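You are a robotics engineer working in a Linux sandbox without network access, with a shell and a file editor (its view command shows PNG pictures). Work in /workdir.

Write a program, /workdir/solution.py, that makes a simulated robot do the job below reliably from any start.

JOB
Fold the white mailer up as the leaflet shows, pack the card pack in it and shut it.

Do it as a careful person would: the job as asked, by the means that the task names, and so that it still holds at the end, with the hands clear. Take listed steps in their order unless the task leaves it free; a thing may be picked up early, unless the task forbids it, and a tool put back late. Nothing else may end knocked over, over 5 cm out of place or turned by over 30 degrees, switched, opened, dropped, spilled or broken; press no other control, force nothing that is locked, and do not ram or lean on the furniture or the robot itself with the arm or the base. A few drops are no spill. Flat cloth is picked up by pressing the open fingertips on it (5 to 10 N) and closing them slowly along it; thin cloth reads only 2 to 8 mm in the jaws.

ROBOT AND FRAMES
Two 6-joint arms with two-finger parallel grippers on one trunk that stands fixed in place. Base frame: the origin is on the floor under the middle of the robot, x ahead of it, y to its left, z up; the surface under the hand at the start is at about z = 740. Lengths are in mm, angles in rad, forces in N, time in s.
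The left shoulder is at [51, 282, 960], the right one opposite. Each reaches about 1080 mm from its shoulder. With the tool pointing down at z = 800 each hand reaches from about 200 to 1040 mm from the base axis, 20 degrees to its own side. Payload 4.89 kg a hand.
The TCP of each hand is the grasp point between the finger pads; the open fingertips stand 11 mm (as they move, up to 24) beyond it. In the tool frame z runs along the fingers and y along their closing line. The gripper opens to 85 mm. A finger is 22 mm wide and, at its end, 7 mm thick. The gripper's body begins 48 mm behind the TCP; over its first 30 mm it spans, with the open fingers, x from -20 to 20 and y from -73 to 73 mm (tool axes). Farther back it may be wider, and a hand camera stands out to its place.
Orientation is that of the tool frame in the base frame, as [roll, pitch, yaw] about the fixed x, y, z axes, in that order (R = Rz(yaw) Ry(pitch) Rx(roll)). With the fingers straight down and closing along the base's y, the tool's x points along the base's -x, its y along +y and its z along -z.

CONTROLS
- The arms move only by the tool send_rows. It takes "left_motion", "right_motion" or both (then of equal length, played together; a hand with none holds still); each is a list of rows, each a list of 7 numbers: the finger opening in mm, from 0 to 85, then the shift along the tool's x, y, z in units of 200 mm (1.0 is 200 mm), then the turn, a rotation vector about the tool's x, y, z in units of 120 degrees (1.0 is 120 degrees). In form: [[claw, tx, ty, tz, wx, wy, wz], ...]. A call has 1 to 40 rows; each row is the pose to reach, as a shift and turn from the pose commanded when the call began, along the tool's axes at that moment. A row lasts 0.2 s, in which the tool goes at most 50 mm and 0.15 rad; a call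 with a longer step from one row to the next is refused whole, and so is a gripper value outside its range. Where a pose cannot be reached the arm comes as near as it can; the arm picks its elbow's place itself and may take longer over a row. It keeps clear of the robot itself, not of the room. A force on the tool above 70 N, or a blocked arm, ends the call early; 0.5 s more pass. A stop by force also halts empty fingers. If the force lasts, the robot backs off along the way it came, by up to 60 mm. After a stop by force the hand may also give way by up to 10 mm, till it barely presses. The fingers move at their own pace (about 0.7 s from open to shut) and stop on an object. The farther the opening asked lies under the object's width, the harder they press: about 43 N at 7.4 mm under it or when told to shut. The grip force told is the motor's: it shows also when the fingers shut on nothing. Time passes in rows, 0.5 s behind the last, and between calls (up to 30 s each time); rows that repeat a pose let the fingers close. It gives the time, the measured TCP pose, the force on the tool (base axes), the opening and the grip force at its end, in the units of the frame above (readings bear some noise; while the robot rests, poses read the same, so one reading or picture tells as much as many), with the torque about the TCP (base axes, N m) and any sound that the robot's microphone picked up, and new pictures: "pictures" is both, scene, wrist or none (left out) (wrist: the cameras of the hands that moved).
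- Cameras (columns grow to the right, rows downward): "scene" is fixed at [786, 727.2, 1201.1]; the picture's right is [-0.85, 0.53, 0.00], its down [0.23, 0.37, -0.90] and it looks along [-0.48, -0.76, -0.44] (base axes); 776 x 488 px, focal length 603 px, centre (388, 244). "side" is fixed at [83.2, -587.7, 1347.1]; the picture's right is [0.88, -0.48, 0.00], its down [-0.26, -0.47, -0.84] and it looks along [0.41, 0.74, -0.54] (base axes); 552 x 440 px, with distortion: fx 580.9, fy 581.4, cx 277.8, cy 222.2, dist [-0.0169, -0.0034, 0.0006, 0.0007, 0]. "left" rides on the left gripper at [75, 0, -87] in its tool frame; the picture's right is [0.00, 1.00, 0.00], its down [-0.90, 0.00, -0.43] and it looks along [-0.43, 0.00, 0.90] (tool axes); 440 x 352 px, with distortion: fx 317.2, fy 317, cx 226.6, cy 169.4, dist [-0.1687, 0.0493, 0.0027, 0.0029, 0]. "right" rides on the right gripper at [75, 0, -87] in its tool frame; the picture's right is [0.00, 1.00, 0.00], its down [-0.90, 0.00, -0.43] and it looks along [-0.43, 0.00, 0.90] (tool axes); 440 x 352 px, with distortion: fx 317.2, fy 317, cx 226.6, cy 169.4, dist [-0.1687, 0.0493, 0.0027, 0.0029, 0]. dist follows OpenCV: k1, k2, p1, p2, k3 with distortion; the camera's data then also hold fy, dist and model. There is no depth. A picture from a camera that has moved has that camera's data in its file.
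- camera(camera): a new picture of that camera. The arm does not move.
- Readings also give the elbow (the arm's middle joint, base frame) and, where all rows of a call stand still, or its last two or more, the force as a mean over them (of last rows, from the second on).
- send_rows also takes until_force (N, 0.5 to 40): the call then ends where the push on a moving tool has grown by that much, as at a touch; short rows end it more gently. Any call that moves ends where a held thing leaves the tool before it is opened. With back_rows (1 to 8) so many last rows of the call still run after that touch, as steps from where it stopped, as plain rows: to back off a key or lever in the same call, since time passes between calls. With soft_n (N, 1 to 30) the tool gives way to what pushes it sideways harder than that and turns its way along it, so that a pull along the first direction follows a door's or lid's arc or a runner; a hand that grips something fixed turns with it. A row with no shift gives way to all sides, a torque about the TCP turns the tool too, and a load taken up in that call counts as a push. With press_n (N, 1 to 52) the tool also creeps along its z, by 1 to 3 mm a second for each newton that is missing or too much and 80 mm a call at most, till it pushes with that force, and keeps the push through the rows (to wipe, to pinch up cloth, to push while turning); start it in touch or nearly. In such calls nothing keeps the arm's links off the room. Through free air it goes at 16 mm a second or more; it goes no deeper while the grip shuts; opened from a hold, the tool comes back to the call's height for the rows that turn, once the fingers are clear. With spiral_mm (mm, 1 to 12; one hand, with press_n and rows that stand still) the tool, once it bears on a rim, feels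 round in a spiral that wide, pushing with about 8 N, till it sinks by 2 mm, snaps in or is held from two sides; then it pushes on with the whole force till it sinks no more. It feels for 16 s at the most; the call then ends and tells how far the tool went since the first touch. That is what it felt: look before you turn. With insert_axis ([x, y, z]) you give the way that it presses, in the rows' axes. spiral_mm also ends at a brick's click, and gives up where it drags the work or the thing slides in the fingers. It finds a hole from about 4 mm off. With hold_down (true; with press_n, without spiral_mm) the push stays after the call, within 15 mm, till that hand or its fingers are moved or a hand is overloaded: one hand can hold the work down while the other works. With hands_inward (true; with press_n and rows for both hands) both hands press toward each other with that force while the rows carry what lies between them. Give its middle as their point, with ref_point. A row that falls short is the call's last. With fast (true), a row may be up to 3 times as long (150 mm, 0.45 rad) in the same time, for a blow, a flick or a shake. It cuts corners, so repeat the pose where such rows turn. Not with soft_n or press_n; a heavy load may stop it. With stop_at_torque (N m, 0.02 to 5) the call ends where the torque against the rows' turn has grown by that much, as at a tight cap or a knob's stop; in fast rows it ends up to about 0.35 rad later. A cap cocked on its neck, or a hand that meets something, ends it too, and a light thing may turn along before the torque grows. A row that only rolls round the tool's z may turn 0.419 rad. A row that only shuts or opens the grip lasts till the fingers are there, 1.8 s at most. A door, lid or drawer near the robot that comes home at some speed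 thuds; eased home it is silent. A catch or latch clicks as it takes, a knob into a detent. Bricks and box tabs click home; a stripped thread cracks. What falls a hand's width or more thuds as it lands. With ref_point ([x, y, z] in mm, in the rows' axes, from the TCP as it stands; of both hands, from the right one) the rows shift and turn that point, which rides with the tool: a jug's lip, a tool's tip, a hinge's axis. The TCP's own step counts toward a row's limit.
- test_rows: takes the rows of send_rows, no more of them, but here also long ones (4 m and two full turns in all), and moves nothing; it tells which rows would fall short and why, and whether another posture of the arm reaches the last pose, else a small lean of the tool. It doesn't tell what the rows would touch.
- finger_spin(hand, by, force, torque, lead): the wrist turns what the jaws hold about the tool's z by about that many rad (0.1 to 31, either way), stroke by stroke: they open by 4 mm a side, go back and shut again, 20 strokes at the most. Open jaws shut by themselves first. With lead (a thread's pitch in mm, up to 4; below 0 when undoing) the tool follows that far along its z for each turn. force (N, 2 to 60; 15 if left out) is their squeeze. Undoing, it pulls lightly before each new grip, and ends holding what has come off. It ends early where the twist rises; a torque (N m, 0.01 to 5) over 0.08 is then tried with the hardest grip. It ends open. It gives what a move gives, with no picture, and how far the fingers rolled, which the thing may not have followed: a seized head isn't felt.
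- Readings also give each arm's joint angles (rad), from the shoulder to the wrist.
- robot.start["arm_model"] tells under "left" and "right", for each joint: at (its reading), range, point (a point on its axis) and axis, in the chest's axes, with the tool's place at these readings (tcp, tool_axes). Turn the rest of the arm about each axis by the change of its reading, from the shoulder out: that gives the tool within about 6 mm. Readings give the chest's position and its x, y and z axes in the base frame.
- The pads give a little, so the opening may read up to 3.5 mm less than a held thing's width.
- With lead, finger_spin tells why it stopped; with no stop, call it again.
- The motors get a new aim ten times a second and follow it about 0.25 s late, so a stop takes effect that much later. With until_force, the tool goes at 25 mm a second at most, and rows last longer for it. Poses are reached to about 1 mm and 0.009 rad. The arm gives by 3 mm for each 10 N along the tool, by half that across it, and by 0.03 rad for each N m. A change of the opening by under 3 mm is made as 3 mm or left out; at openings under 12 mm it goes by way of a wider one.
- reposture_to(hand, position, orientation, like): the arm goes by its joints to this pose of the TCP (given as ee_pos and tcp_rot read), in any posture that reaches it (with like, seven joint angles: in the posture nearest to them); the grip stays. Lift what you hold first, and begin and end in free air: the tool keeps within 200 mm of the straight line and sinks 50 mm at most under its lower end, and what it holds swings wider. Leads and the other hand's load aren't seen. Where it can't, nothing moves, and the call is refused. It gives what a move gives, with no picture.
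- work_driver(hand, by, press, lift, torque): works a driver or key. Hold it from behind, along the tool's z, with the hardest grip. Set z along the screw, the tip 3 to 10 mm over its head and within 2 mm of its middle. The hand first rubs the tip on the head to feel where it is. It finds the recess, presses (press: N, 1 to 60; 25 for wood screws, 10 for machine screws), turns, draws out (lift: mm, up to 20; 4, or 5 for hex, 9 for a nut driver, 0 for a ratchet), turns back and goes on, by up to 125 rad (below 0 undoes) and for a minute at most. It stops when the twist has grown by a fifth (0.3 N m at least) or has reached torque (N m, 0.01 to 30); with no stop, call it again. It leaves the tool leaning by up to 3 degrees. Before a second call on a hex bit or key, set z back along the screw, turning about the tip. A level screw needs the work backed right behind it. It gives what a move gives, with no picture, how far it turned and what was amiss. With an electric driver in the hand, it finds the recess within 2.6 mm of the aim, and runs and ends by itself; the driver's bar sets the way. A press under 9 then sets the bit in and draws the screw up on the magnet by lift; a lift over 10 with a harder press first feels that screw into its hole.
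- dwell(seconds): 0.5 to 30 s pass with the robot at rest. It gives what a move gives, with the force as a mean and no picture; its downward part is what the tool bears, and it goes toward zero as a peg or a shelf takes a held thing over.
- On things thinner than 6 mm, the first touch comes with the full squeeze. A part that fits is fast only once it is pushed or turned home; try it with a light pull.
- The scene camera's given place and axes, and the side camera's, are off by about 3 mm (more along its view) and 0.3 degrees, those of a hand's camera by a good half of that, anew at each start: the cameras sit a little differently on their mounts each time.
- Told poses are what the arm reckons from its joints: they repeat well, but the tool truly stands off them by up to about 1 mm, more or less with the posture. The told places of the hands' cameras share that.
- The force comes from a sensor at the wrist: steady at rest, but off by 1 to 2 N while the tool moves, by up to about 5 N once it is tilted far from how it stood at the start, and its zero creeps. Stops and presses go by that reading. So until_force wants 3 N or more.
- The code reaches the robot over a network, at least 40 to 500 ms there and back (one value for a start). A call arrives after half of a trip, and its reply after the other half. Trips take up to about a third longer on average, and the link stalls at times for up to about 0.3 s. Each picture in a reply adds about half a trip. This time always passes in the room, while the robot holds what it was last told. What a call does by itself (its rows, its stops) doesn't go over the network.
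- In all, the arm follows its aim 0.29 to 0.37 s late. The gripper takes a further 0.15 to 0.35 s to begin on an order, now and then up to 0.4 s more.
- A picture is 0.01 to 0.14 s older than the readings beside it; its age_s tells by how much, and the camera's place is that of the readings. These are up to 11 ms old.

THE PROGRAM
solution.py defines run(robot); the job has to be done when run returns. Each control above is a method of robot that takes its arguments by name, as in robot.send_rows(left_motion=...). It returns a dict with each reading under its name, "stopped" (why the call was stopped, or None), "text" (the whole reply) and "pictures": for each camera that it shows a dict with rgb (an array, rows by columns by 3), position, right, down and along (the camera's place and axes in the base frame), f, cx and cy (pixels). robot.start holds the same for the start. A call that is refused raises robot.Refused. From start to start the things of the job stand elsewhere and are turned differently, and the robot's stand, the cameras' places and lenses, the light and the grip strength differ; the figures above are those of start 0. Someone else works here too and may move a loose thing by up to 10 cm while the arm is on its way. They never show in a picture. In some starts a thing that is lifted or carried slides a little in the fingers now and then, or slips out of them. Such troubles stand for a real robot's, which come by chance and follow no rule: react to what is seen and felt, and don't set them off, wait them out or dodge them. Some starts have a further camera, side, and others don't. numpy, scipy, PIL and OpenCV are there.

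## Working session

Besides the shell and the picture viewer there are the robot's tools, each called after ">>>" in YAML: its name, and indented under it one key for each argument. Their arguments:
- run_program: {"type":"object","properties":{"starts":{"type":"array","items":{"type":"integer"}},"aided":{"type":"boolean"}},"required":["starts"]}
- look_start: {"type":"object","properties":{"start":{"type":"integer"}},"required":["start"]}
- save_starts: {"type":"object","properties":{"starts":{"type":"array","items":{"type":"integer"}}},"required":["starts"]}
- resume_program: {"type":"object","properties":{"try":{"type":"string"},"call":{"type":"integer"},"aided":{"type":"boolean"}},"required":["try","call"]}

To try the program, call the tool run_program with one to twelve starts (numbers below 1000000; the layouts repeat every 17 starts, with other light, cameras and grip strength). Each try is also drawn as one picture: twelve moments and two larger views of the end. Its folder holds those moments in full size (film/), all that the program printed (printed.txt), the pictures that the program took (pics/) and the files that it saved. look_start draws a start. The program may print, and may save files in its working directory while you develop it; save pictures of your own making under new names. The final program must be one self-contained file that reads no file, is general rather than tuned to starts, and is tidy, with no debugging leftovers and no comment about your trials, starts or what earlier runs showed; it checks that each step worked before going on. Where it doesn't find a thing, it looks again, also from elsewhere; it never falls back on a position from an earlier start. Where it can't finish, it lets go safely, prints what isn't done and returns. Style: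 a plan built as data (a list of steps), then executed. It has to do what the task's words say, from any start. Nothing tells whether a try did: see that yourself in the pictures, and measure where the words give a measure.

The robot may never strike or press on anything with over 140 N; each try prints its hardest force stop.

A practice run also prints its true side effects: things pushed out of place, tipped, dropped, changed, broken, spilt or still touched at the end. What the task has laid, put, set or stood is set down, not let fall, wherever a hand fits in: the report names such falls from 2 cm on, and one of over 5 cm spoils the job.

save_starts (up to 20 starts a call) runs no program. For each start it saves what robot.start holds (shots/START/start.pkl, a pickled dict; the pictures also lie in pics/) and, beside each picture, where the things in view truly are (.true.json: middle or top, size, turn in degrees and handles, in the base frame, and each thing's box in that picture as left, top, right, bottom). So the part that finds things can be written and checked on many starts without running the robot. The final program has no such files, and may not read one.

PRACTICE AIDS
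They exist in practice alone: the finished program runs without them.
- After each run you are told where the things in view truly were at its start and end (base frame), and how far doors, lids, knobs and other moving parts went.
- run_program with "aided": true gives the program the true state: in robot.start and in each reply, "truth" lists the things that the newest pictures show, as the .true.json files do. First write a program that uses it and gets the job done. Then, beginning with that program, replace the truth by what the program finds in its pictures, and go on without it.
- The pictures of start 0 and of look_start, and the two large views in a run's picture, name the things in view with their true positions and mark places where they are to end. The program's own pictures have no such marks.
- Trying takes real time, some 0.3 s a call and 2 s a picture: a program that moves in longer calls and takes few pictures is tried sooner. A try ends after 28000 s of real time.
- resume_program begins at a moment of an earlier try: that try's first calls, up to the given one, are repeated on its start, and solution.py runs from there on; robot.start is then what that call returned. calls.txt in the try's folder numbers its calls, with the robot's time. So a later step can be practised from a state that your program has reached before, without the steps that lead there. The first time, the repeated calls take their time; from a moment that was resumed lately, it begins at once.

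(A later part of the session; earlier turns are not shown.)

>>> run_program:
  starts: [104,225,363,518,708,950,1206,1709,2563,3403,5112,8510]

```text
start 104: the program ran to its end; ended at 702 s after 241 calls; force stops 0; side effects: none; picture: runs/056_start104/film.png
truly, at the start (base frame, mm): white mailer middle [419.0, 207.0, 741.0], turned -82.0 degrees; card pack middle [487.0, -126.0, 752.0], turned -170.0 degrees; white mailer inside top [423.0, 207.0, 742.0], turned -82.0 degrees; white mailer left lid wing middle [554.0, 322.0, 741.0], turned to 0.0 degrees (shut 90.0, open 0.0); white mailer left back ear middle [476.0, 322.0, 741.0], turned to 0.0 degrees (shut 90.0, open 0.0); white mailer right inner wall middle [443.0, 48.0, 741.0], turned to 0.0 degrees (shut 90.0, open 0.0); white mailer right back ear middle [507.0, 113.0, 741.0], turned to 0.0 degrees (shut 90.0, open 0.0); white mailer right wall top middle [439.0, 73.0, 741.0], turned to -0.0 degrees (shut 90.0, open 0.0); white mailer right lid wing middle [581.0, 135.0, 741.0], turned to 0.0 degrees (shut 90.0, open 0.0); white mailer left inner wall middle [396.0, 366.0, 741.0], turned to 0.0 degrees (shut 90.0, open 0.0); white mailer right outer wall middle [435.0, 99.0, 741.0], turned to -0.0 degrees (shut 90.0, open 0.0); white mailer left wall top middle [400.0, 341.0, 741.0], turned to -0.0 degrees (shut 90.0, open 0.0); white mailer tuck flap middle [635.0, 238.0, 741.0], turned to -0.0 degrees (shut 90.0, open 0.0); white mailer left outer wall middle [403.0, 315.0, 741.0], turned to -0.0 degrees (shut 90.0, open 0.0); white mailer lid middle [566.0, 228.0, 741.0], turned to -0.0 degrees (shut 90.0, open 0.0); mailer leaflet middle [829.0, 266.0, 873.0],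 turned -84.0 degrees
truly, at the end (base frame, mm): white mailer middle [430.0, 157.0, 741.0], turned -93.0 degrees; card pack middle [428.0, 149.0, 754.0], turned -93.0 degrees; white mailer inside top [434.0, 156.0, 742.0], turned -93.0 degrees; white mailer left wall top middle [435.0, 240.0, 788.0], turned to 88.8 degrees (shut 90.0, open 0.0); white mailer right wall top middle [426.0, 73.0, 788.0], turned to 88.2 degrees (shut 90.0, open 0.0); white mailer left lid wing middle [433.0, 230.0, 770.0], turned to 102.5 degrees (shut 90.0, open 0.0); white mailer left outer wall middle [435.0, 242.0, 765.0], turned to 89.4 degrees (shut 90.0, open 0.0); white mailer right front ear middle [397.0, 75.0, 763.0], turned to 89.4 degrees (shut 90.0, open 0.0); white mailer left inner wall middle [434.0, 237.0, 765.0], turned to 90.3 degrees (shut 90.0, open 0.0); white mailer left front ear middle [405.0, 242.0, 763.0], turned to 89.4 degrees (shut 90.0, open 0.0); white mailer right lid wing middle [425.0, 83.0, 770.0], turned to 103.3 degrees (shut 90.0, open 0.0); white mailer right outer wall middle [426.0, 71.0, 765.0], turned to 89.4 degrees (shut 90.0, open 0.0); white mailer right inner wall middle [426.0, 76.0, 765.0], turned to 90.9 degrees (shut 90.0, open 0.0); white mailer left back ear middle [463.0, 239.0, 762.0], turned to 89.4 degrees (shut 90.0, open 0.0); white mailer lid middle [430.0, 157.0, 786.0], turned to 90.6 degrees (shut 90.0, open 0.0); white mailer right back ear middle [455.0, 72.0, 762.0], turned to 89.4 degrees (shut 90.0, open 0.0)
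truly, parts that move: white mailer left lid wing turns from 90 (shut) to 0 (open) degrees: 0 at the start, -0.7 to 172 on the way, 102.5 at the end; white mailer left back ear turns from 90 (shut) to 0 (open) degrees: 0 at the start, -59.4 to 157.7 on the way, 89.4 at the end; white mailer right inner wall turns from 90 (shut) to 0 (open) degrees: 0 at the start, 0 to 106.1 on the way, 90.9 at the end; white mailer right back ear turns from 90 (shut) to 0 (open) degrees: 0 at the start, -59.4 to 159.7 on the way, 89.4 at the end; white mailer right wall top turns from 90 (shut) to 0 (open) degrees: -0 at the start, -0 to 88.4 on the way, 88.2 at the end; white mailer right lid wing turns from 90 (shut) to 0 (open) degrees: 0 at the start, 0 to 172 on the way, 103.3 at the end; white mailer left inner wall turns from 90 (shut) to 0 (open) degrees: 0 at the start, 0 to 105.6 on the way, 90.3 at the end; white mailer right outer wall turns from 90 (shut) to 0 (open) degrees: -0 at the start, -3.6 to 90.5 on the way, 89.4 at the end
The mailer is folded, packed and shut.

start 225: the program ran to its end; ended at 740 s after 257 calls; force stops 0; side effects: none; picture: runs/056_start225/film.png
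truly, at the start (base frame, mm): white mailer middle [430.0, 186.0, 741.0], turned -115.0 degrees; card pack middle [519.0, -171.0, 752.0], turned 56.0 degrees; white mailer inside top [434.0, 185.0, 742.0], turned -115.0 degrees; white mailer left inner wall middle [499.0, 331.0, 741.0], turned to 0.0 degrees (shut 90.0, open 0.0); white mailer right lid wing middle [525.0, 36.0, 741.0], turned to 0.0 degrees (shut 90.0, open 0.0); white mailer left wall top middle [488.0, 308.0, 741.0], turned to -0.0 degrees (shut 90.0, open 0.0); white mailer left outer wall middle [477.0, 285.0, 741.0], turned to -0.0 degrees (shut 90.0, open 0.0); white mailer left back ear middle [541.0, 250.0, 741.0], turned to 0.0 degrees (shut 90.0, open 0.0); white mailer right back ear middle [451.0, 60.0, 741.0], turned to 0.0 degrees (shut 90.0, open 0.0); white mailer left front ear middle [410.0, 313.0, 741.0], turned to -0.0 degrees (shut 90.0, open 0.0); white mailer tuck flap middle [627.0, 92.0, 741.0], turned to -0.0 degrees (shut 90.0, open 0.0); white mailer left lid wing middle [606.0, 207.0, 741.0], turned to 0.0 degrees (shut 90.0, open 0.0); white mailer right inner wall middle [361.0, 41.0, 741.0], turned to 0.0 degrees (shut 90.0, open 0.0); white mailer lid middle [564.0, 123.0, 741.0], turned to -0.0 degrees (shut 90.0, open 0.0); white mailer right wall top middle [372.0, 64.0, 741.0], turned to -0.0 degrees (shut 90.0, open 0.0); white mailer right outer wall middle [383.0, 87.0, 741.0], turned to -0.0 degrees (shut 90.0, open 0.0)
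truly, at the end (base frame, mm): white mailer middle [431.0, 123.0, 741.0], turned -94.0 degrees; card pack middle [428.0, 115.0, 754.0], turned 85.0 degrees; white mailer inside top [435.0, 122.0, 742.0], turned -94.0 degrees; white mailer left wall top middle [437.0, 206.0, 788.0], turned to 87.5 degrees (shut 90.0, open 0.0); white mailer right wall top middle [424.0, 39.0, 788.0], turned to 88.0 degrees (shut 90.0, open 0.0); white mailer left lid wing middle [434.0, 196.0, 770.0], turned to 102.3 degrees (shut 90.0, open 0.0); white mailer right front ear middle [395.0, 41.0, 763.0], turned to 89.4 degrees (shut 90.0, open 0.0); white mailer left outer wall middle [437.0, 208.0, 765.0], turned to 89.4 degrees (shut 90.0, open 0.0); white mailer left inner wall middle [436.0, 203.0, 765.0], turned to 91.6 degrees (shut 90.0, open 0.0); white mailer left front ear middle [407.0, 208.0, 763.0], turned to 89.4 degrees (shut 90.0, open 0.0); white mailer right lid wing middle [423.0, 49.0, 770.0], turned to 103.3 degrees (shut 90.0, open 0.0); white mailer right outer wall middle [424.0, 37.0, 765.0], turned to 89.4 degrees (shut 90.0, open 0.0); white mailer right inner wall middle [425.0, 42.0, 765.0], turned to 91.1 degrees (shut 90.0, open 0.0); white mailer left back ear middle [465.0, 204.0, 762.0], turned to 89.4 degrees (shut 90.0, open 0.0); white mailer lid middle [430.0, 123.0, 787.0], turned to 89.8 degrees (shut 90.0, open 0.0); white mailer right back ear middle [453.0, 37.0, 762.0], turned to 89.4 degrees (shut 90.0, open 0.0)
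truly, parts that move: white mailer left inner wall turns from 90 (shut) to 0 (open) degrees: 0 at the start, 0 to 106 on the way, 91.6 at the end; white mailer right lid wing turns from 90 (shut) to 0 (open) degrees: 0 at the start, 0 to 172.1 on the way, 103.3 at the end; white mailer left wall top turns from 90 (shut) to 0 (open) degrees: -0 at the start, -0.9 to 87.5 on the way, 87.5 at the end; white mailer left outer wall turns from 90 (shut) to 0 (open) degrees: -0 at the start, -4.1 to 90.5 on the way, 89.4 at the end; white mailer left back ear turns from 90 (shut) to 0 (open) degrees: 0 at the start, -62.3 to 160.2 on the way, 89.4 at the end; white mailer right back ear turns from 90 (shut) to 0 (open) degrees: 0 at the start, -62.2 to 157.9 on the way, 89.4 at the end; white mailer left front ear turns from 90 (shut) to 0 (open) degrees: -0 at the start, -23.1 to 165.3 on the way, 89.4 at the end; white mailer tuck flap turns from 90 (shut) to 0 (open) degrees: -0 at the start, -0 to 133.6 on the way, 89.7 at the end
The mailer is folded, packed and shut.

start 363: the program ran to its end; ended at 683 s after 263 calls; force stops 0; side effects: none; picture: runs/056_start363/film.png
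truly, at the start (base frame, mm): white mailer middle [340.0, 148.0, 741.0], turned -84.0 degrees; card pack middle [360.0, -118.0, 752.0], turned 82.0 degrees; white mailer inside top [344.0, 149.0, 742.0], turned -84.0 degrees; white mailer left lid wing middle [479.0, 258.0, 741.0], turned to 0.0 degrees (shut 90.0, open 0.0); mailer leaflet middle [746.0, 199.0, 873.0], turned -85.0 degrees; white mailer left back ear middle [401.0, 260.0, 741.0], turned to 0.0 degrees (shut 90.0, open 0.0); white mailer tuck flap middle [557.0, 171.0, 741.0], turned to -0.0 degrees (shut 90.0, open 0.0); white mailer right lid wing middle [499.0, 70.0, 741.0], turned to 0.0 degrees (shut 90.0, open 0.0); white mailer lid middle [487.0, 164.0, 741.0], turned to -0.0 degrees (shut 90.0, open 0.0); white mailer left inner wall middle [323.0, 308.0, 741.0], turned to 0.0 degrees (shut 90.0, open 0.0); white mailer right back ear middle [424.0, 51.0, 741.0], turned to 0.0 degrees (shut 90.0, open 0.0); white mailer left wall top middle [326.0, 283.0, 741.0], turned to -0.0 degrees (shut 90.0, open 0.0); white mailer left outer wall middle [328.0, 257.0, 741.0], turned to -0.0 degrees (shut 90.0, open 0.0); white mailer back wall middle [414.0, 156.0, 741.0], turned to -0.0 degrees (shut 90.0, open 0.0); white mailer right inner wall middle [357.0, -11.0, 741.0], turned to 0.0 degrees (shut 90.0, open 0.0); white mailer right wall top middle [354.0, 14.0, 741.0], turned to -0.0 degrees (shut 90.0, open 0.0)
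truly, at the end (base frame, mm): white mailer middle [428.0, 176.0, 741.0], turned -93.0 degrees; card pack middle [426.0, 168.0, 754.0], turned 87.0 degrees; white mailer inside top [432.0, 176.0, 742.0], turned -93.0 degrees; white mailer left wall top middle [432.0, 260.0, 788.0], turned to 88.4 degrees (shut 90.0, open 0.0); white mailer right wall top middle [424.0, 92.0, 788.0], turned to 87.8 degrees (shut 90.0, open 0.0); white mailer left lid wing middle [430.0, 250.0, 770.0], turned to 101.5 degrees (shut 90.0, open 0.0); white mailer left outer wall middle [432.0, 262.0, 765.0], turned to 89.4 degrees (shut 90.0, open 0.0); white mailer right front ear middle [395.0, 94.0, 763.0], turned to 89.4 degrees (shut 90.0, open 0.0); white mailer left inner wall middle [432.0, 257.0, 765.0], turned to 90.7 degrees (shut 90.0, open 0.0); white mailer left front ear middle [403.0, 261.0, 763.0], turned to 89.4 degrees (shut 90.0, open 0.0); white mailer right lid wing middle [423.0, 103.0, 770.0], turned to 103.3 degrees (shut 90.0, open 0.0); white mailer right inner wall middle [424.0, 95.0, 765.0], turned to 91.3 degrees (shut 90.0, open 0.0); white mailer right outer wall middle [424.0, 90.0, 765.0], turned to 89.4 degrees (shut 90.0, open 0.0); white mailer left back ear middle [461.0, 258.0, 762.0], turned to 89.4 degrees (shut 90.0, open 0.0); white mailer lid middle [428.0, 176.0, 787.0], turned to 89.8 degrees (shut 90.0, open 0.0); white mailer right back ear middle [453.0, 91.0, 762.0], turned to 89.4 degrees (shut 90.0, open 0.0)
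truly, parts that move: white mailer left lid wing turns from 90 (shut) to 0 (open) degrees: 0 at the start, -0.5 to 171.3 on the way, 101.5 at the end; white mailer left back ear turns from 90 (shut) to 0 (open) degrees: 0 at the start, -62.6 to 160.3 on the way, 89.4 at the end; white mailer tuck flap turns from 90 (shut) to 0 (open) degrees: -0 at the start, -0 to 134.8 on the way, 89.7 at the end; white mailer right lid wing turns from 90 (shut) to 0 (open) degrees: 0 at the start, 0 to 172 on the way, 103.3 at the end; white mailer lid turns from 90 (shut) to 0 (open) degrees: -0 at the start, -8.7 to 89.8 on the way, 89.8 at the end; white mailer left inner wall turns from 90 (shut) to 0 (open) degrees: 0 at the start, 0 to 104.6 on the way, 90.7 at the end; white mailer right back ear turns from 90 (shut) to 0 (open) degrees: 0 at the start, -62.6 to 159.1 on the way, 89.4 at the end; white mailer left wall top turns from 90 (shut) to 0 (open) degrees: -0 at the start, -1 to 88.4 on the way, 88.4 at the end
The mailer is folded, packed and shut.

start 518: the program ran to its end; ended at 744 s after 273 calls; force stops 0; side effects: none; picture: runs/056_start518/film.png
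truly, at the start (base frame, mm): white mailer middle [342.0, 172.0, 741.0], turned -104.0 degrees; card pack middle [381.0, -157.0, 752.0], turned -73.0 degrees; white mailer inside top [346.0, 171.0, 742.0], turned -104.0 degrees; white mailer left lid wing middle [510.0, 229.0, 741.0], turned to 0.0 degrees (shut 90.0, open 0.0); white mailer left back ear middle [438.0, 257.0, 741.0], turned to 0.0 degrees (shut 90.0, open 0.0); mailer leaflet middle [729.0, 63.0, 873.0], turned -90.0 degrees; white mailer left inner wall middle [380.0, 328.0, 741.0], turned to 0.0 degrees (shut 90.0, open 0.0); white mailer left wall top middle [374.0, 304.0, 741.0], turned to -0.0 degrees (shut 90.0, open 0.0); white mailer right lid wing middle [466.0, 45.0, 741.0], turned to 0.0 degrees (shut 90.0, open 0.0); white mailer left outer wall middle [368.0, 279.0, 741.0], turned to -0.0 degrees (shut 90.0, open 0.0); white mailer lid middle [486.0, 137.0, 741.0], turned to -0.0 degrees (shut 90.0, open 0.0); white mailer tuck flap middle [554.0, 120.0, 741.0], turned to -0.0 degrees (shut 90.0, open 0.0); white mailer back wall middle [415.0, 155.0, 741.0], turned to -0.0 degrees (shut 90.0, open 0.0); white mailer right back ear middle [388.0, 53.0, 741.0], turned to 0.0 degrees (shut 90.0, open 0.0); white mailer left front ear middle [296.0, 292.0, 741.0], turned to -0.0 degrees (shut 90.0, open 0.0); white mailer right inner wall middle [305.0, 16.0, 741.0], turned to 0.0 degrees (shut 90.0, open 0.0)
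truly, at the end (base frame, mm): white mailer middle [425.0, 141.0, 741.0], turned -91.0 degrees; card pack middle [423.0, 134.0, 754.0], turned 89.0 degrees; white mailer inside top [429.0, 141.0, 742.0], turned -91.0 degrees; white mailer left wall top middle [427.0, 225.0, 788.0], turned to 87.9 degrees (shut 90.0, open 0.0); white mailer right wall top middle [424.0, 58.0, 788.0], turned to 88.6 degrees (shut 90.0, open 0.0); white mailer left lid wing middle [426.0, 216.0, 769.0], turned to 101.3 degrees (shut 90.0, open 0.0); white mailer left outer wall middle [427.0, 227.0, 765.0], turned to 89.4 degrees (shut 90.0, open 0.0); white mailer left inner wall middle [427.0, 222.0, 765.0], turned to 91.2 degrees (shut 90.0, open 0.0); white mailer left front ear middle [398.0, 226.0, 763.0], turned to 89.4 degrees (shut 90.0, open 0.0); white mailer right front ear middle [394.0, 59.0, 763.0], turned to 89.4 degrees (shut 90.0, open 0.0); white mailer right lid wing middle [422.0, 68.0, 769.0], turned to 103.3 degrees (shut 90.0, open 0.0); white mailer left back ear middle [456.0, 224.0, 762.0], turned to 89.4 degrees (shut 90.0, open 0.0); white mailer right outer wall middle [423.0, 55.0, 765.0], turned to 89.4 degrees (shut 90.0, open 0.0); white mailer right inner wall middle [424.0, 61.0, 765.0], turned to 90.5 degrees (shut 90.0, open 0.0); white mailer lid middle [425.0, 141.0, 786.0], turned to 91.0 degrees (shut 90.0, open 0.0); white mailer right back ear middle [452.0, 57.0, 762.0], turned to 89.4 degrees (shut 90.0, open 0.0)
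truly, parts that move: white mailer left lid wing turns from 90 (shut) to 0 (open) degrees: 0 at the start, -1.3 to 170.4 on the way, 101.3 at the end; white mailer left back ear turns from 90 (shut) to 0 (open) degrees: 0 at the start, -67.5 to 157.1 on the way, 89.4 at the end; white mailer left inner wall turns from 90 (shut) to 0 (open) degrees: 0 at the start, 0 to 104.6 on the way, 91.2 at the end; white mailer left wall top turns from 90 (shut) to 0 (open) degrees: -0 at the start, -1 to 88.2 on the way, 87.9 at the end; white mailer right lid wing turns from 90 (shut) to 0 (open) degrees: 0 at the start, 0 to 172 on the way, 103.3 at the end; white mailer left outer wall turns from 90 (shut) to 0 (open) degrees: -0 at the start, -4.1 to 90.5 on the way, 89.4 at the end; white mailer lid turns from 90 (shut) to 0 (open) degrees: -0 at the start, -8.8 to 91 on the way, 91 at the end; white mailer tuck flap turns from 90 (shut) to 0 (open) degrees: -0 at the start, -0.1 to 134 on the way, 88.4 at the end
The mailer is folded, packed and shut.

start 708: the program ran to its end; ended at 700 s after 263 calls; force stops 0; side effects: none; picture: runs/056_start708/film.png
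truly, at the start (base frame, mm): white mailer middle [322.0, 181.0, 741.0], turned -65.0 degrees; card pack middle [364.0, -164.0, 752.0], turned -163.0 degrees; white mailer inside top [325.0, 182.0, 742.0], turned -65.0 degrees; mailer leaflet middle [719.0, 118.0, 873.0], turned -83.0 degrees; white mailer tuck flap middle [520.0, 272.0, 741.0], turned to -0.0 degrees (shut 90.0, open 0.0); white mailer left lid wing middle [418.0, 329.0, 741.0], turned to 0.0 degrees (shut 90.0, open 0.0); white mailer right inner wall middle [389.0, 35.0, 741.0], turned to 0.0 degrees (shut 90.0, open 0.0); white mailer lid middle [456.0, 243.0, 741.0], turned to -0.0 degrees (shut 90.0, open 0.0); white mailer right back ear middle [432.0, 116.0, 741.0], turned to 0.0 degrees (shut 90.0, open 0.0); white mailer right wall top middle [378.0, 58.0, 741.0], turned to -0.0 degrees (shut 90.0, open 0.0); white mailer right lid wing middle [497.0, 158.0, 741.0], turned to 0.0 degrees (shut 90.0, open 0.0); white mailer right outer wall middle [367.0, 81.0, 741.0], turned to -0.0 degrees (shut 90.0, open 0.0); white mailer left back ear middle [344.0, 307.0, 741.0], turned to 0.0 degrees (shut 90.0, open 0.0); white mailer back wall middle [389.0, 212.0, 741.0], turned to -0.0 degrees (shut 90.0, open 0.0); white mailer right front ear middle [299.0, 55.0, 741.0], turned to -0.0 degrees (shut 90.0, open 0.0)
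truly, at the end (base frame, mm): white mailer middle [428.0, 125.0, 741.0], turned -91.0 degrees; card pack middle [426.0, 117.0, 754.0], turned -91.0 degrees; white mailer inside top [432.0, 125.0, 742.0], turned -91.0 degrees; white mailer left wall top middle [428.0, 209.0, 788.0], turned to 87.6 degrees (shut 90.0, open 0.0); white mailer right wall top middle [427.0, 41.0, 788.0], turned to 88.4 degrees (shut 90.0, open 0.0); white mailer left lid wing middle [427.0, 199.0, 770.0], turned to 101.4 degrees (shut 90.0, open 0.0); white mailer left outer wall middle [428.0, 211.0, 765.0], turned to 89.4 degrees (shut 90.0, open 0.0); white mailer left inner wall middle [428.0, 206.0, 765.0], turned to 91.5 degrees (shut 90.0, open 0.0); white mailer right front ear middle [397.0, 42.0, 763.0], turned to 89.4 degrees (shut 90.0, open 0.0); white mailer left front ear middle [399.0, 209.0, 763.0], turned to 89.4 degrees (shut 90.0, open 0.0); white mailer right lid wing middle [425.0, 52.0, 770.0], turned to 103.3 degrees (shut 90.0, open 0.0); white mailer left back ear middle [457.0, 208.0, 762.0], turned to 89.4 degrees (shut 90.0, open 0.0); white mailer right inner wall middle [427.0, 44.0, 765.0], turned to 90.7 degrees (shut 90.0, open 0.0); white mailer right outer wall middle [427.0, 39.0, 765.0], turned to 89.4 degrees (shut 90.0, open 0.0); white mailer lid middle [428.0, 125.0, 787.0], turned to 89.8 degrees (shut 90.0, open 0.0); white mailer tuck flap middle [378.0, 125.0, 766.0], turned to 89.7 degrees (shut 90.0, open 0.0)
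truly, parts that move: white mailer tuck flap turns from 90 (shut) to 0 (open) degrees: -0 at the start, -0 to 133.8 on the way, 89.7 at the end; white mailer left lid wing turns from 90 (shut) to 0 (open) degrees: 0 at the start, -0.7 to 171 on the way, 101.4 at the end; white mailer right inner wall turns from 90 (shut) to 0 (open) degrees: 0 at the start, 0 to 106.3 on the way, 90.7 at the end; white mailer lid turns from 90 (shut) to 0 (open) degrees: -0 at the start, -8.3 to 89.8 on the way, 89.8 at the end; white mailer right back ear turns from 90 (shut) to 0 (open) degrees: 0 at the start, -66.5 to 158.7 on the way, 89.4 at the end; white mailer right wall top turns from 90 (shut) to 0 (open) degrees: -0 at the start, -0 to 89.5 on the way, 88.4 at the end; white mailer right lid wing turns from 90 (shut) to 0 (open) degrees: 0 at the start, 0 to 172.1 on the way, 103.3 at the end; white mailer right outer wall turns from 90 (shut) to 0 (open) degrees: -0 at the start, -3.6 to 90.5 on the way, 89.4 at the end
The mailer is folded, packed and shut.

start 950: the program ran to its end; ended at 659 s after 241 calls; force stops 0; side effects: none; picture: runs/056_start950/film.png
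truly, at the start (base frame, mm): white mailer middle [452.0, 161.0, 741.0], turned -98.0 degrees; card pack middle [512.0, -116.0, 752.0], turned 49.0 degrees; white mailer inside top [455.0, 161.0, 742.0], turned -98.0 degrees; white mailer right lid wing middle [587.0, 48.0, 741.0], turned to 0.0 degrees (shut 90.0, open 0.0); mailer leaflet middle [824.0, 76.0, 873.0], turned -109.0 degrees; white mailer right back ear middle [510.0, 47.0, 741.0], turned to 0.0 degrees (shut 90.0, open 0.0); white mailer left lid wing middle [613.0, 235.0, 741.0], turned to 0.0 degrees (shut 90.0, open 0.0); white mailer left back ear middle [538.0, 256.0, 741.0], turned to 0.0 degrees (shut 90.0, open 0.0); white mailer tuck flap middle [668.0, 132.0, 741.0], turned to -0.0 degrees (shut 90.0, open 0.0); white mailer left inner wall middle [473.0, 320.0, 741.0], turned to 0.0 degrees (shut 90.0, open 0.0); white mailer lid middle [598.0, 142.0, 741.0], turned to -0.0 degrees (shut 90.0, open 0.0); white mailer left wall top middle [470.0, 296.0, 741.0], turned to -0.0 degrees (shut 90.0, open 0.0); white mailer right inner wall middle [430.0, 2.0, 741.0], turned to 0.0 degrees (shut 90.0, open 0.0); white mailer left outer wall middle [466.0, 270.0, 741.0], turned to -0.0 degrees (shut 90.0, open 0.0); white mailer right wall top middle [433.0, 27.0, 741.0], turned to -0.0 degrees (shut 90.0, open 0.0); white mailer right outer wall middle [437.0, 53.0, 741.0], turned to -0.0 degrees (shut 90.0, open 0.0)
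truly, at the end (base frame, mm): white mailer middle [424.0, 179.0, 741.0], turned -91.0 degrees; white mailer inside top [428.0, 179.0, 742.0], turned -91.0 degrees; white mailer left wall top middle [426.0, 263.0, 788.0], turned to 88.6 degrees (shut 90.0, open 0.0); white mailer right wall top middle [422.0, 96.0, 788.0], turned to 87.6 degrees (shut 90.0, open 0.0); white mailer left lid wing middle [424.0, 253.0, 771.0], turned to 102.1 degrees (shut 90.0, open 0.0); white mailer left outer wall middle [426.0, 265.0, 765.0], turned to 89.4 degrees (shut 90.0, open 0.0); white mailer left inner wall middle [426.0, 260.0, 765.0], turned to 90.5 degrees (shut 90.0, open 0.0); white mailer right front ear middle [393.0, 96.0, 763.0], turned to 89.4 degrees (shut 90.0, open 0.0); white mailer left front ear middle [397.0, 264.0, 763.0], turned to 89.4 degrees (shut 90.0, open 0.0); white mailer right lid wing middle [421.0, 106.0, 771.0], turned to 103.3 degrees (shut 90.0, open 0.0); white mailer left back ear middle [455.0, 262.0, 762.0], turned to 89.4 degrees (shut 90.0, open 0.0); white mailer right inner wall middle [422.0, 98.0, 765.0], turned to 91.5 degrees (shut 90.0, open 0.0); white mailer right outer wall middle [422.0, 93.0, 765.0], turned to 89.4 degrees (shut 90.0, open 0.0); white mailer lid middle [425.0, 179.0, 787.0], turned to 89.4 degrees (shut 90.0, open 0.0); white mailer tuck flap middle [375.0, 180.0, 766.0], turned to 90.1 degrees (shut 90.0, open 0.0); white mailer front wall middle [373.0, 181.0, 764.0], turned to 89.3 degrees (shut 90.0, open 0.0)
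truly, parts that move: white mailer right lid wing turns from 90 (shut) to 0 (open) degrees: 0 at the start, 0 to 172 on the way, 103.3 at the end; white mailer right back ear turns from 90 (shut) to 0 (open) degrees: 0 at the start, -63.8 to 158.7 on the way, 89.4 at the end; white mailer left lid wing turns from 90 (shut) to 0 (open) degrees: 0 at the start, -0.8 to 172 on the way, 102.1 at the end; white mailer left back ear turns from 90 (shut) to 0 (open) degrees: 0 at the start, -63.9 to 156.7 on the way, 89.4 at the end; white mailer tuck flap turns from 90 (shut) to 0 (open) degrees: -0 at the start, -0.1 to 132 on the way, 90.1 at the end; white mailer left inner wall turns from 90 (shut) to 0 (open) degrees: 0 at the start, 0 to 104.9 on the way, 90.5 at the end; white mailer lid turns from 90 (shut) to 0 (open) degrees: -0 at the start, -9.3 to 89.4 on the way, 89.4 at the end; white mailer left wall top turns from 90 (shut) to 0 (open) degrees: -0 at the start, -0.9 to 88.6 on the way, 88.6 at the end
The mailer is folded, packed and shut.

start 1206: the program ran to its end; ended at 649 s after 258 calls; force stops 0; side effects: none; picture: runs/056_start1206/film.png
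truly, at the start (base frame, mm): white mailer middle [375.0, 129.0, 741.0], turned -116.0 degrees; card pack middle [468.0, -164.0, 752.0], turned -90.0 degrees; white mailer inside top [379.0, 127.0, 742.0], turned -116.0 degrees; white mailer left inner wall middle [446.0, 273.0, 741.0], turned to 0.0 degrees (shut 90.0, open 0.0); white mailer left wall top middle [435.0, 250.0, 741.0], turned to -0.0 degrees (shut 90.0, open 0.0); white mailer left back ear middle [487.0, 191.0, 741.0], turned to 0.0 degrees (shut 90.0, open 0.0); white mailer left outer wall middle [424.0, 227.0, 741.0], turned to -0.0 degrees (shut 90.0, open 0.0); white mailer left lid wing middle [552.0, 148.0, 741.0], turned to 0.0 degrees (shut 90.0, open 0.0); white mailer right lid wing middle [468.0, -22.0, 741.0], turned to 0.0 degrees (shut 90.0, open 0.0); white mailer left front ear middle [356.0, 256.0, 741.0], turned to -0.0 degrees (shut 90.0, open 0.0); white mailer tuck flap middle [571.0, 33.0, 741.0], turned to -0.0 degrees (shut 90.0, open 0.0); mailer leaflet middle [800.0, 114.0, 873.0], turned -103.0 degrees; white mailer right back ear middle [395.0, 2.0, 741.0], turned to 0.0 degrees (shut 90.0, open 0.0); white mailer back wall middle [442.0, 96.0, 741.0], turned to -0.0 degrees (shut 90.0, open 0.0); white mailer lid middle [508.0, 64.0, 741.0], turned to -0.0 degrees (shut 90.0, open 0.0); white mailer front wall middle [309.0, 162.0, 741.0], turned to 0.0 degrees (shut 90.0, open 0.0)
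truly, at the end (base frame, mm): white mailer middle [423.0, 129.0, 741.0], turned -92.0 degrees; card pack middle [421.0, 122.0, 754.0], turned -92.0 degrees; white mailer inside top [427.0, 129.0, 742.0], turned -92.0 degrees; white mailer left wall top middle [425.0, 213.0, 788.0], turned to 87.9 degrees (shut 90.0, open 0.0); white mailer right wall top middle [421.0, 45.0, 788.0], turned to 88.5 degrees (shut 90.0, open 0.0); white mailer left lid wing middle [423.0, 203.0, 771.0], turned to 100.9 degrees (shut 90.0, open 0.0); white mailer left outer wall middle [425.0, 215.0, 765.0], turned to 89.4 degrees (shut 90.0, open 0.0); white mailer left inner wall middle [425.0, 210.0, 765.0], turned to 91.2 degrees (shut 90.0, open 0.0); white mailer right front ear middle [391.0, 46.0, 763.0], turned to 89.4 degrees (shut 90.0, open 0.0); white mailer left front ear middle [396.0, 213.0, 763.0], turned to 89.4 degrees (shut 90.0, open 0.0); white mailer right lid wing middle [419.0, 55.0, 771.0], turned to 103.3 degrees (shut 90.0, open 0.0); white mailer right outer wall middle [420.0, 43.0, 765.0], turned to 89.4 degrees (shut 90.0, open 0.0); white mailer right inner wall middle [421.0, 48.0, 765.0], turned to 90.6 degrees (shut 90.0, open 0.0); white mailer left back ear middle [454.0, 212.0, 762.0], turned to 89.4 degrees (shut 90.0, open 0.0); white mailer lid middle [423.0, 129.0, 788.0], turned to 89.1 degrees (shut 90.0, open 0.0); white mailer tuck flap middle [374.0, 130.0, 767.0], turned to 90.4 degrees (shut 90.0, open 0.0)
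truly, parts that move: white mailer left inner wall turns from 90 (shut) to 0 (open) degrees: 0 at the start, 0 to 107.4 on the way, 91.2 at the end; white mailer left wall top turns from 90 (shut) to 0 (open) degrees: -0 at the start, -0.9 to 88.7 on the way, 87.9 at the end; white mailer left back ear turns from 90 (shut) to 0 (open) degrees: 0 at the start, -61.3 to 158 on the way, 89.4 at the end; white mailer left outer wall turns from 90 (shut) to 0 (open) degrees: -0 at the start, -3.9 to 90.5 on the way, 89.4 at the end; white mailer left lid wing turns from 90 (shut) to 0 (open) degrees: 0 at the start, 0 to 170.8 on the way, 100.9 at the end; white mailer right lid wing turns from 90 (shut) to 0 (open) degrees: 0 at the start, 0 to 172.1 on the way, 103.3 at the end; white mailer left front ear turns from 90 (shut) to 0 (open) degrees: -0 at the start, -23.4 to 160.2 on the way, 89.4 at the end; white mailer tuck flap turns from 90 (shut) to 0 (open) degrees: -0 at the start, -0.1 to 134.3 on the way, 90.4 at the end
The mailer is folded, packed and shut.

start 1709: the program ran to its end; ended at 757 s after 256 calls; force stops 0; side effects: none; picture: runs/056_start1709/film.png
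truly, at the start (base frame, mm): white mailer middle [359.0, 100.0, 741.0], turned -65.0 degrees; card pack middle [303.0, -202.0, 752.0], turned -165.0 degrees; white mailer inside top [363.0, 102.0, 742.0], turned -65.0 degrees; mailer leaflet middle [745.0, 184.0, 873.0], turned -73.0 degrees; white mailer tuck flap middle [556.0, 193.0, 741.0], turned to -0.0 degrees (shut 90.0, open 0.0); white mailer left lid wing middle [454.0, 250.0, 741.0], turned to 0.0 degrees (shut 90.0, open 0.0); white mailer lid middle [493.0, 163.0, 741.0], turned to -0.0 degrees (shut 90.0, open 0.0); white mailer left back ear middle [380.0, 226.0, 741.0], turned to 0.0 degrees (shut 90.0, open 0.0); white mailer back wall middle [427.0, 132.0, 741.0], turned to -0.0 degrees (shut 90.0, open 0.0); white mailer right lid wing middle [535.0, 79.0, 741.0], turned to 0.0 degrees (shut 90.0, open 0.0); white mailer right inner wall middle [428.0, -45.0, 741.0], turned to 0.0 degrees (shut 90.0, open 0.0); white mailer right wall top middle [417.0, -22.0, 741.0], turned to -0.0 degrees (shut 90.0, open 0.0); white mailer left outer wall middle [312.0, 199.0, 741.0], turned to -0.0 degrees (shut 90.0, open 0.0); white mailer left wall top middle [301.0, 222.0, 741.0], turned to -0.0 degrees (shut 90.0, open 0.0); white mailer left inner wall middle [290.0, 245.0, 741.0], turned to 0.0 degrees (shut 90.0, open 0.0); white mailer right back ear middle [470.0, 36.0, 741.0], turned to 0.0 degrees (shut 90.0, open 0.0)
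truly, at the end (base frame, mm): white mailer middle [424.0, 124.0, 741.0], turned -93.0 degrees; card pack middle [422.0, 118.0, 754.0], turned -94.0 degrees; white mailer inside top [428.0, 123.0, 742.0], turned -93.0 degrees; white mailer left wall top middle [428.0, 207.0, 788.0], turned to 89.0 degrees (shut 90.0, open 0.0); white mailer right wall top middle [420.0, 40.0, 788.0], turned to 90.2 degrees (shut 90.0, open 0.0); white mailer left lid wing middle [426.0, 197.0, 770.0], turned to 102.5 degrees (shut 90.0, open 0.0); white mailer left outer wall middle [428.0, 210.0, 765.0], turned to 89.4 degrees (shut 90.0, open 0.0); white mailer right front ear middle [390.0, 42.0, 763.0], turned to 89.4 degrees (shut 90.0, open 0.0); white mailer left inner wall middle [428.0, 204.0, 765.0], turned to 90.1 degrees (shut 90.0, open 0.0); white mailer left front ear middle [399.0, 209.0, 763.0], turned to 89.4 degrees (shut 90.0, open 0.0); white mailer right lid wing middle [419.0, 50.0, 770.0], turned to 103.3 degrees (shut 90.0, open 0.0); white mailer right outer wall middle [420.0, 38.0, 765.0], turned to 89.4 degrees (shut 90.0, open 0.0); white mailer right inner wall middle [420.0, 43.0, 765.0], turned to 88.9 degrees (shut 90.0, open 0.0); white mailer left back ear middle [457.0, 206.0, 762.0], turned to 89.4 degrees (shut 90.0, open 0.0); white mailer lid middle [424.0, 124.0, 787.0], turned to 89.9 degrees (shut 90.0, open 0.0); white mailer tuck flap middle [375.0, 126.0, 765.0], turned to 89.6 degrees (shut 90.0, open 0.0)
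truly, parts that move: white mailer tuck flap turns from 90 (shut) to 0 (open) degrees: -0 at the start, -0.1 to 134 on the way, 89.6 at the end; white mailer left lid wing turns from 90 (shut) to 0 (open) degrees: 0 at the start, 0 to 172 on the way, 102.5 at the end; white mailer lid turns from 90 (shut) to 0 (open) degrees: -0 at the start, -9.2 to 89.9 on the way, 89.9 at the end; white mailer left back ear turns from 90 (shut) to 0 (open) degrees: 0 at the start, -68.4 to 158.1 on the way, 89.4 at the end; white mailer back wall turns from 90 (shut) to 0 (open) degrees: -0 at the start, -0 to 163.1 on the way, 91.3 at the end; white mailer right lid wing turns from 90 (shut) to 0 (open) degrees: 0 at the start, 0 to 172.1 on the way, 103.3 at the end; white mailer right inner wall turns from 90 (shut) to 0 (open) degrees: 0 at the start, 0 to 107.3 on the way, 88.9 at the end; white mailer right wall top turns from 90 (shut) to 0 (open) degrees: -0 at the start, -0 to 103.5 on the way, 90.2 at the end
The mailer is folded, packed and shut.

start 2563: the program ran to its end; ended at 642 s after 258 calls; force stops 0; side effects: none; picture: runs/056_start2563/film.png
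truly, at the start (base frame, mm): white mailer middle [439.0, 173.0, 741.0], turned -93.0 degrees; card pack middle [502.0, -143.0, 752.0], turned -71.0 degrees; white mailer inside top [443.0, 173.0, 742.0], turned -93.0 degrees; white mailer left lid wing middle [593.0, 260.0, 741.0], turned to 0.0 degrees (shut 90.0, open 0.0); white mailer left back ear middle [517.0, 274.0, 741.0], turned to 0.0 degrees (shut 90.0, open 0.0); white mailer left inner wall middle [447.0, 333.0, 741.0], turned to 0.0 degrees (shut 90.0, open 0.0); white mailer left wall top middle [446.0, 308.0, 741.0], turned to -0.0 degrees (shut 90.0, open 0.0); white mailer left outer wall middle [444.0, 282.0, 741.0], turned to -0.0 degrees (shut 90.0, open 0.0); white mailer lid middle [586.0, 166.0, 741.0], turned to -0.0 degrees (shut 90.0, open 0.0); white mailer back wall middle [513.0, 169.0, 741.0], turned to -0.0 degrees (shut 90.0, open 0.0); white mailer right back ear middle [506.0, 64.0, 741.0], turned to 0.0 degrees (shut 90.0, open 0.0); white mailer right inner wall middle [431.0, 13.0, 741.0], turned to 0.0 degrees (shut 90.0, open 0.0); white mailer right lid wing middle [584.0, 71.0, 741.0], turned to 0.0 degrees (shut 90.0, open 0.0); white mailer left front ear middle [371.0, 282.0, 741.0], turned to -0.0 degrees (shut 90.0, open 0.0); white mailer tuck flap middle [657.0, 162.0, 741.0], turned to -0.0 degrees (shut 90.0, open 0.0); white mailer right wall top middle [432.0, 38.0, 741.0], turned to -0.0 degrees (shut 90.0, open 0.0)
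truly, at the end (base frame, mm): white mailer middle [427.0, 152.0, 741.0], turned -92.0 degrees; card pack middle [424.0, 146.0, 754.0], turned 89.0 degrees; white mailer inside top [431.0, 152.0, 742.0], turned -92.0 degrees; white mailer left wall top middle [429.0, 236.0, 788.0], turned to 88.4 degrees (shut 90.0, open 0.0); white mailer right wall top middle [424.0, 69.0, 788.0], turned to 89.3 degrees (shut 90.0, open 0.0); white mailer left lid wing middle [428.0, 227.0, 770.0], turned to 100.7 degrees (shut 90.0, open 0.0); white mailer right front ear middle [395.0, 70.0, 763.0], turned to 89.4 degrees (shut 90.0, open 0.0); white mailer left outer wall middle [429.0, 238.0, 765.0], turned to 89.4 degrees (shut 90.0, open 0.0); white mailer left inner wall middle [429.0, 233.0, 765.0], turned to 90.7 degrees (shut 90.0, open 0.0); white mailer right lid wing middle [423.0, 79.0, 770.0], turned to 103.3 degrees (shut 90.0, open 0.0); white mailer left front ear middle [400.0, 237.0, 763.0], turned to 89.4 degrees (shut 90.0, open 0.0); white mailer right outer wall middle [424.0, 66.0, 765.0], turned to 89.4 degrees (shut 90.0, open 0.0); white mailer right inner wall middle [424.0, 72.0, 765.0], turned to 89.8 degrees (shut 90.0, open 0.0); white mailer left back ear middle [458.0, 235.0, 762.0], turned to 89.4 degrees (shut 90.0, open 0.0); white mailer lid middle [427.0, 152.0, 787.0], turned to 90.0 degrees (shut 90.0, open 0.0); white mailer tuck flap middle [378.0, 154.0, 766.0], turned to 89.5 degrees (shut 90.0, open 0.0)
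truly, parts that move: white mailer left lid wing turns from 90 (shut) to 0 (open) degrees: 0 at the start, -0.9 to 170.2 on the way, 100.7 at the end; white mailer left back ear turns from 90 (shut) to 0 (open) degrees: 0 at the start, -63.2 to 158.6 on the way, 89.4 at the end; white mailer left inner wall turns from 90 (shut) to 0 (open) degrees: 0 at the start, 0 to 105.9 on the way, 90.7 at the end; white mailer left wall top turns from 90 (shut) to 0 (open) degrees: -0 at the start, -0.9 to 88.4 on the way, 88.4 at the end; white mailer left outer wall turns from 90 (shut) to 0 (open) degrees: -0 at the start, -3.9 to 90.5 on the way, 89.4 at the end; white mailer lid turns from 90 (shut) to 0 (open) degrees: -0 at the start, -8.8 to 90 on the way, 90 at the end; white mailer back wall turns from 90 (shut) to 0 (open) degrees: -0 at the start, -0 to 161.6 on the way, 91.1 at the end; white mailer right back ear turns from 90 (shut) to 0 (open) degrees: 0 at the start, -63.1 to 160.3 on the way, 89.4 at the end
A try to put the card pack in was broken off: a finger came down on the pack.
The mailer is folded, packed and shut.

start 3403: the program ran to its end; ended at 715 s after 274 calls; force stops 0; side effects: none; picture: runs/056_start3403/film.png
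truly, at the start (base frame, mm): white mailer middle [320.0, 139.0, 741.0], turned -95.0 degrees; card pack middle [418.0, -101.0, 752.0], turned -20.0 degrees; white mailer inside top [324.0, 139.0, 742.0], turned -95.0 degrees; white mailer right lid wing middle [460.0, 31.0, 741.0], turned to 0.0 degrees (shut 90.0, open 0.0); white mailer right back ear middle [383.0, 28.0, 741.0], turned to 0.0 degrees (shut 90.0, open 0.0); white mailer left inner wall middle [335.0, 299.0, 741.0], turned to 0.0 degrees (shut 90.0, open 0.0); white mailer left lid wing middle [478.0, 220.0, 741.0], turned to 0.0 degrees (shut 90.0, open 0.0); white mailer tuck flap middle [537.0, 119.0, 741.0], turned to -0.0 degrees (shut 90.0, open 0.0); mailer leaflet middle [717.0, 219.0, 873.0], turned -81.0 degrees; white mailer left back ear middle [402.0, 237.0, 741.0], turned to 0.0 degrees (shut 90.0, open 0.0); white mailer left wall top middle [332.0, 274.0, 741.0], turned to -0.0 degrees (shut 90.0, open 0.0); white mailer lid middle [467.0, 126.0, 741.0], turned to -0.0 degrees (shut 90.0, open 0.0); white mailer right inner wall middle [305.0, -21.0, 741.0], turned to 0.0 degrees (shut 90.0, open 0.0); white mailer right wall top middle [307.0, 5.0, 741.0], turned to -0.0 degrees (shut 90.0, open 0.0); white mailer left outer wall middle [330.0, 248.0, 741.0], turned to -0.0 degrees (shut 90.0, open 0.0); white mailer right outer wall middle [310.0, 30.0, 741.0], turned to -0.0 degrees (shut 90.0, open 0.0)
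truly, at the end (base frame, mm): white mailer middle [432.0, 188.0, 741.0], turned -92.0 degrees; card pack middle [432.0, 180.0, 754.0], turned 88.0 degrees; white mailer inside top [436.0, 187.0, 742.0], turned -92.0 degrees; white mailer left wall top middle [435.0, 271.0, 788.0], turned to 90.1 degrees (shut 90.0, open 0.0); white mailer right wall top middle [430.0, 104.0, 788.0], turned to 89.1 degrees (shut 90.0, open 0.0); white mailer left lid wing middle [433.0, 262.0, 770.0], turned to 100.4 degrees (shut 90.0, open 0.0); white mailer right front ear middle [400.0, 105.0, 763.0], turned to 89.4 degrees (shut 90.0, open 0.0); white mailer left outer wall middle [435.0, 274.0, 765.0], turned to 89.4 degrees (shut 90.0, open 0.0); white mailer left inner wall middle [435.0, 268.0, 765.0], turned to 89.0 degrees (shut 90.0, open 0.0); white mailer right lid wing middle [428.0, 114.0, 771.0], turned to 103.3 degrees (shut 90.0, open 0.0); white mailer left front ear middle [406.0, 272.0, 763.0], turned to 89.4 degrees (shut 90.0, open 0.0); white mailer right outer wall middle [429.0, 102.0, 765.0], turned to 89.4 degrees (shut 90.0, open 0.0); white mailer right inner wall middle [430.0, 107.0, 765.0], turned to 90.0 degrees (shut 90.0, open 0.0); white mailer left back ear middle [464.0, 270.0, 762.0], turned to 89.4 degrees (shut 90.0, open 0.0); white mailer lid middle [433.0, 188.0, 787.0], turned to 89.7 degrees (shut 90.0, open 0.0); white mailer tuck flap middle [383.0, 189.0, 766.0], turned to 89.8 degrees (shut 90.0, open 0.0)
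truly, parts that move: white mailer right lid wing turns from 90 (shut) to 0 (open) degrees: 0 at the start, 0 to 172.1 on the way, 103.3 at the end; white mailer right back ear turns from 90 (shut) to 0 (open) degrees: 0 at the start, -61.7 to 161.2 on the way, 89.4 at the end; white mailer left inner wall turns from 90 (shut) to 0 (open) degrees: 0 at the start, 0 to 106 on the way, 89 at the end; white mailer left lid wing turns from 90 (shut) to 0 (open) degrees: 0 at the start, -0.5 to 172 on the way, 100.4 at the end; white mailer tuck flap turns from 90 (shut) to 0 (open) degrees: -0 at the start, -0.2 to 134.6 on the way, 89.8 at the end; white mailer left back ear turns from 90 (shut) to 0 (open) degrees: 0 at the start, -61.8 to 157.6 on the way, 89.4 at the end; white mailer left wall top turns from 90 (shut) to 0 (open) degrees: -0 at the start, -1 to 91.3 on the way, 90.1 at the end; white mailer lid turns from 90 (shut) to 0 (open) degrees: -0 at the start, -11 to 89.7 on the way, 89.7 at the end
The mailer is folded, packed and shut.

start 5112: the program ran to its end; ended at 723 s after 272 calls; force stops 0; side effects: none; picture: runs/056_start5112/film.png
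truly, at the start (base frame, mm): white mailer middle [331.0, 176.0, 741.0], turned -97.0 degrees; card pack middle [364.0, -156.0, 752.0], turned -63.0 degrees; white mailer inside top [335.0, 176.0, 742.0], turned -97.0 degrees; mailer leaflet middle [730.0, 88.0, 873.0], turned -81.0 degrees; white mailer right lid wing middle [470.0, 65.0, 741.0], turned to 0.0 degrees (shut 90.0, open 0.0); white mailer right back ear middle [392.0, 63.0, 741.0], turned to 0.0 degrees (shut 90.0, open 0.0); white mailer left lid wing middle [491.0, 253.0, 741.0], turned to 0.0 degrees (shut 90.0, open 0.0); white mailer tuck flap middle [548.0, 151.0, 741.0], turned to -0.0 degrees (shut 90.0, open 0.0); white mailer lid middle [478.0, 159.0, 741.0], turned to -0.0 degrees (shut 90.0, open 0.0); white mailer right inner wall middle [313.0, 17.0, 741.0], turned to 0.0 degrees (shut 90.0, open 0.0); white mailer left back ear middle [416.0, 272.0, 741.0], turned to 0.0 degrees (shut 90.0, open 0.0); white mailer right wall top middle [316.0, 42.0, 741.0], turned to -0.0 degrees (shut 90.0, open 0.0); white mailer right outer wall middle [319.0, 67.0, 741.0], turned to -0.0 degrees (shut 90.0, open 0.0); white mailer back wall middle [406.0, 167.0, 741.0], turned to -0.0 degrees (shut 90.0, open 0.0); white mailer left inner wall middle [350.0, 335.0, 741.0], turned to 0.0 degrees (shut 90.0, open 0.0); white mailer left wall top middle [347.0, 310.0, 741.0], turned to -0.0 degrees (shut 90.0, open 0.0)
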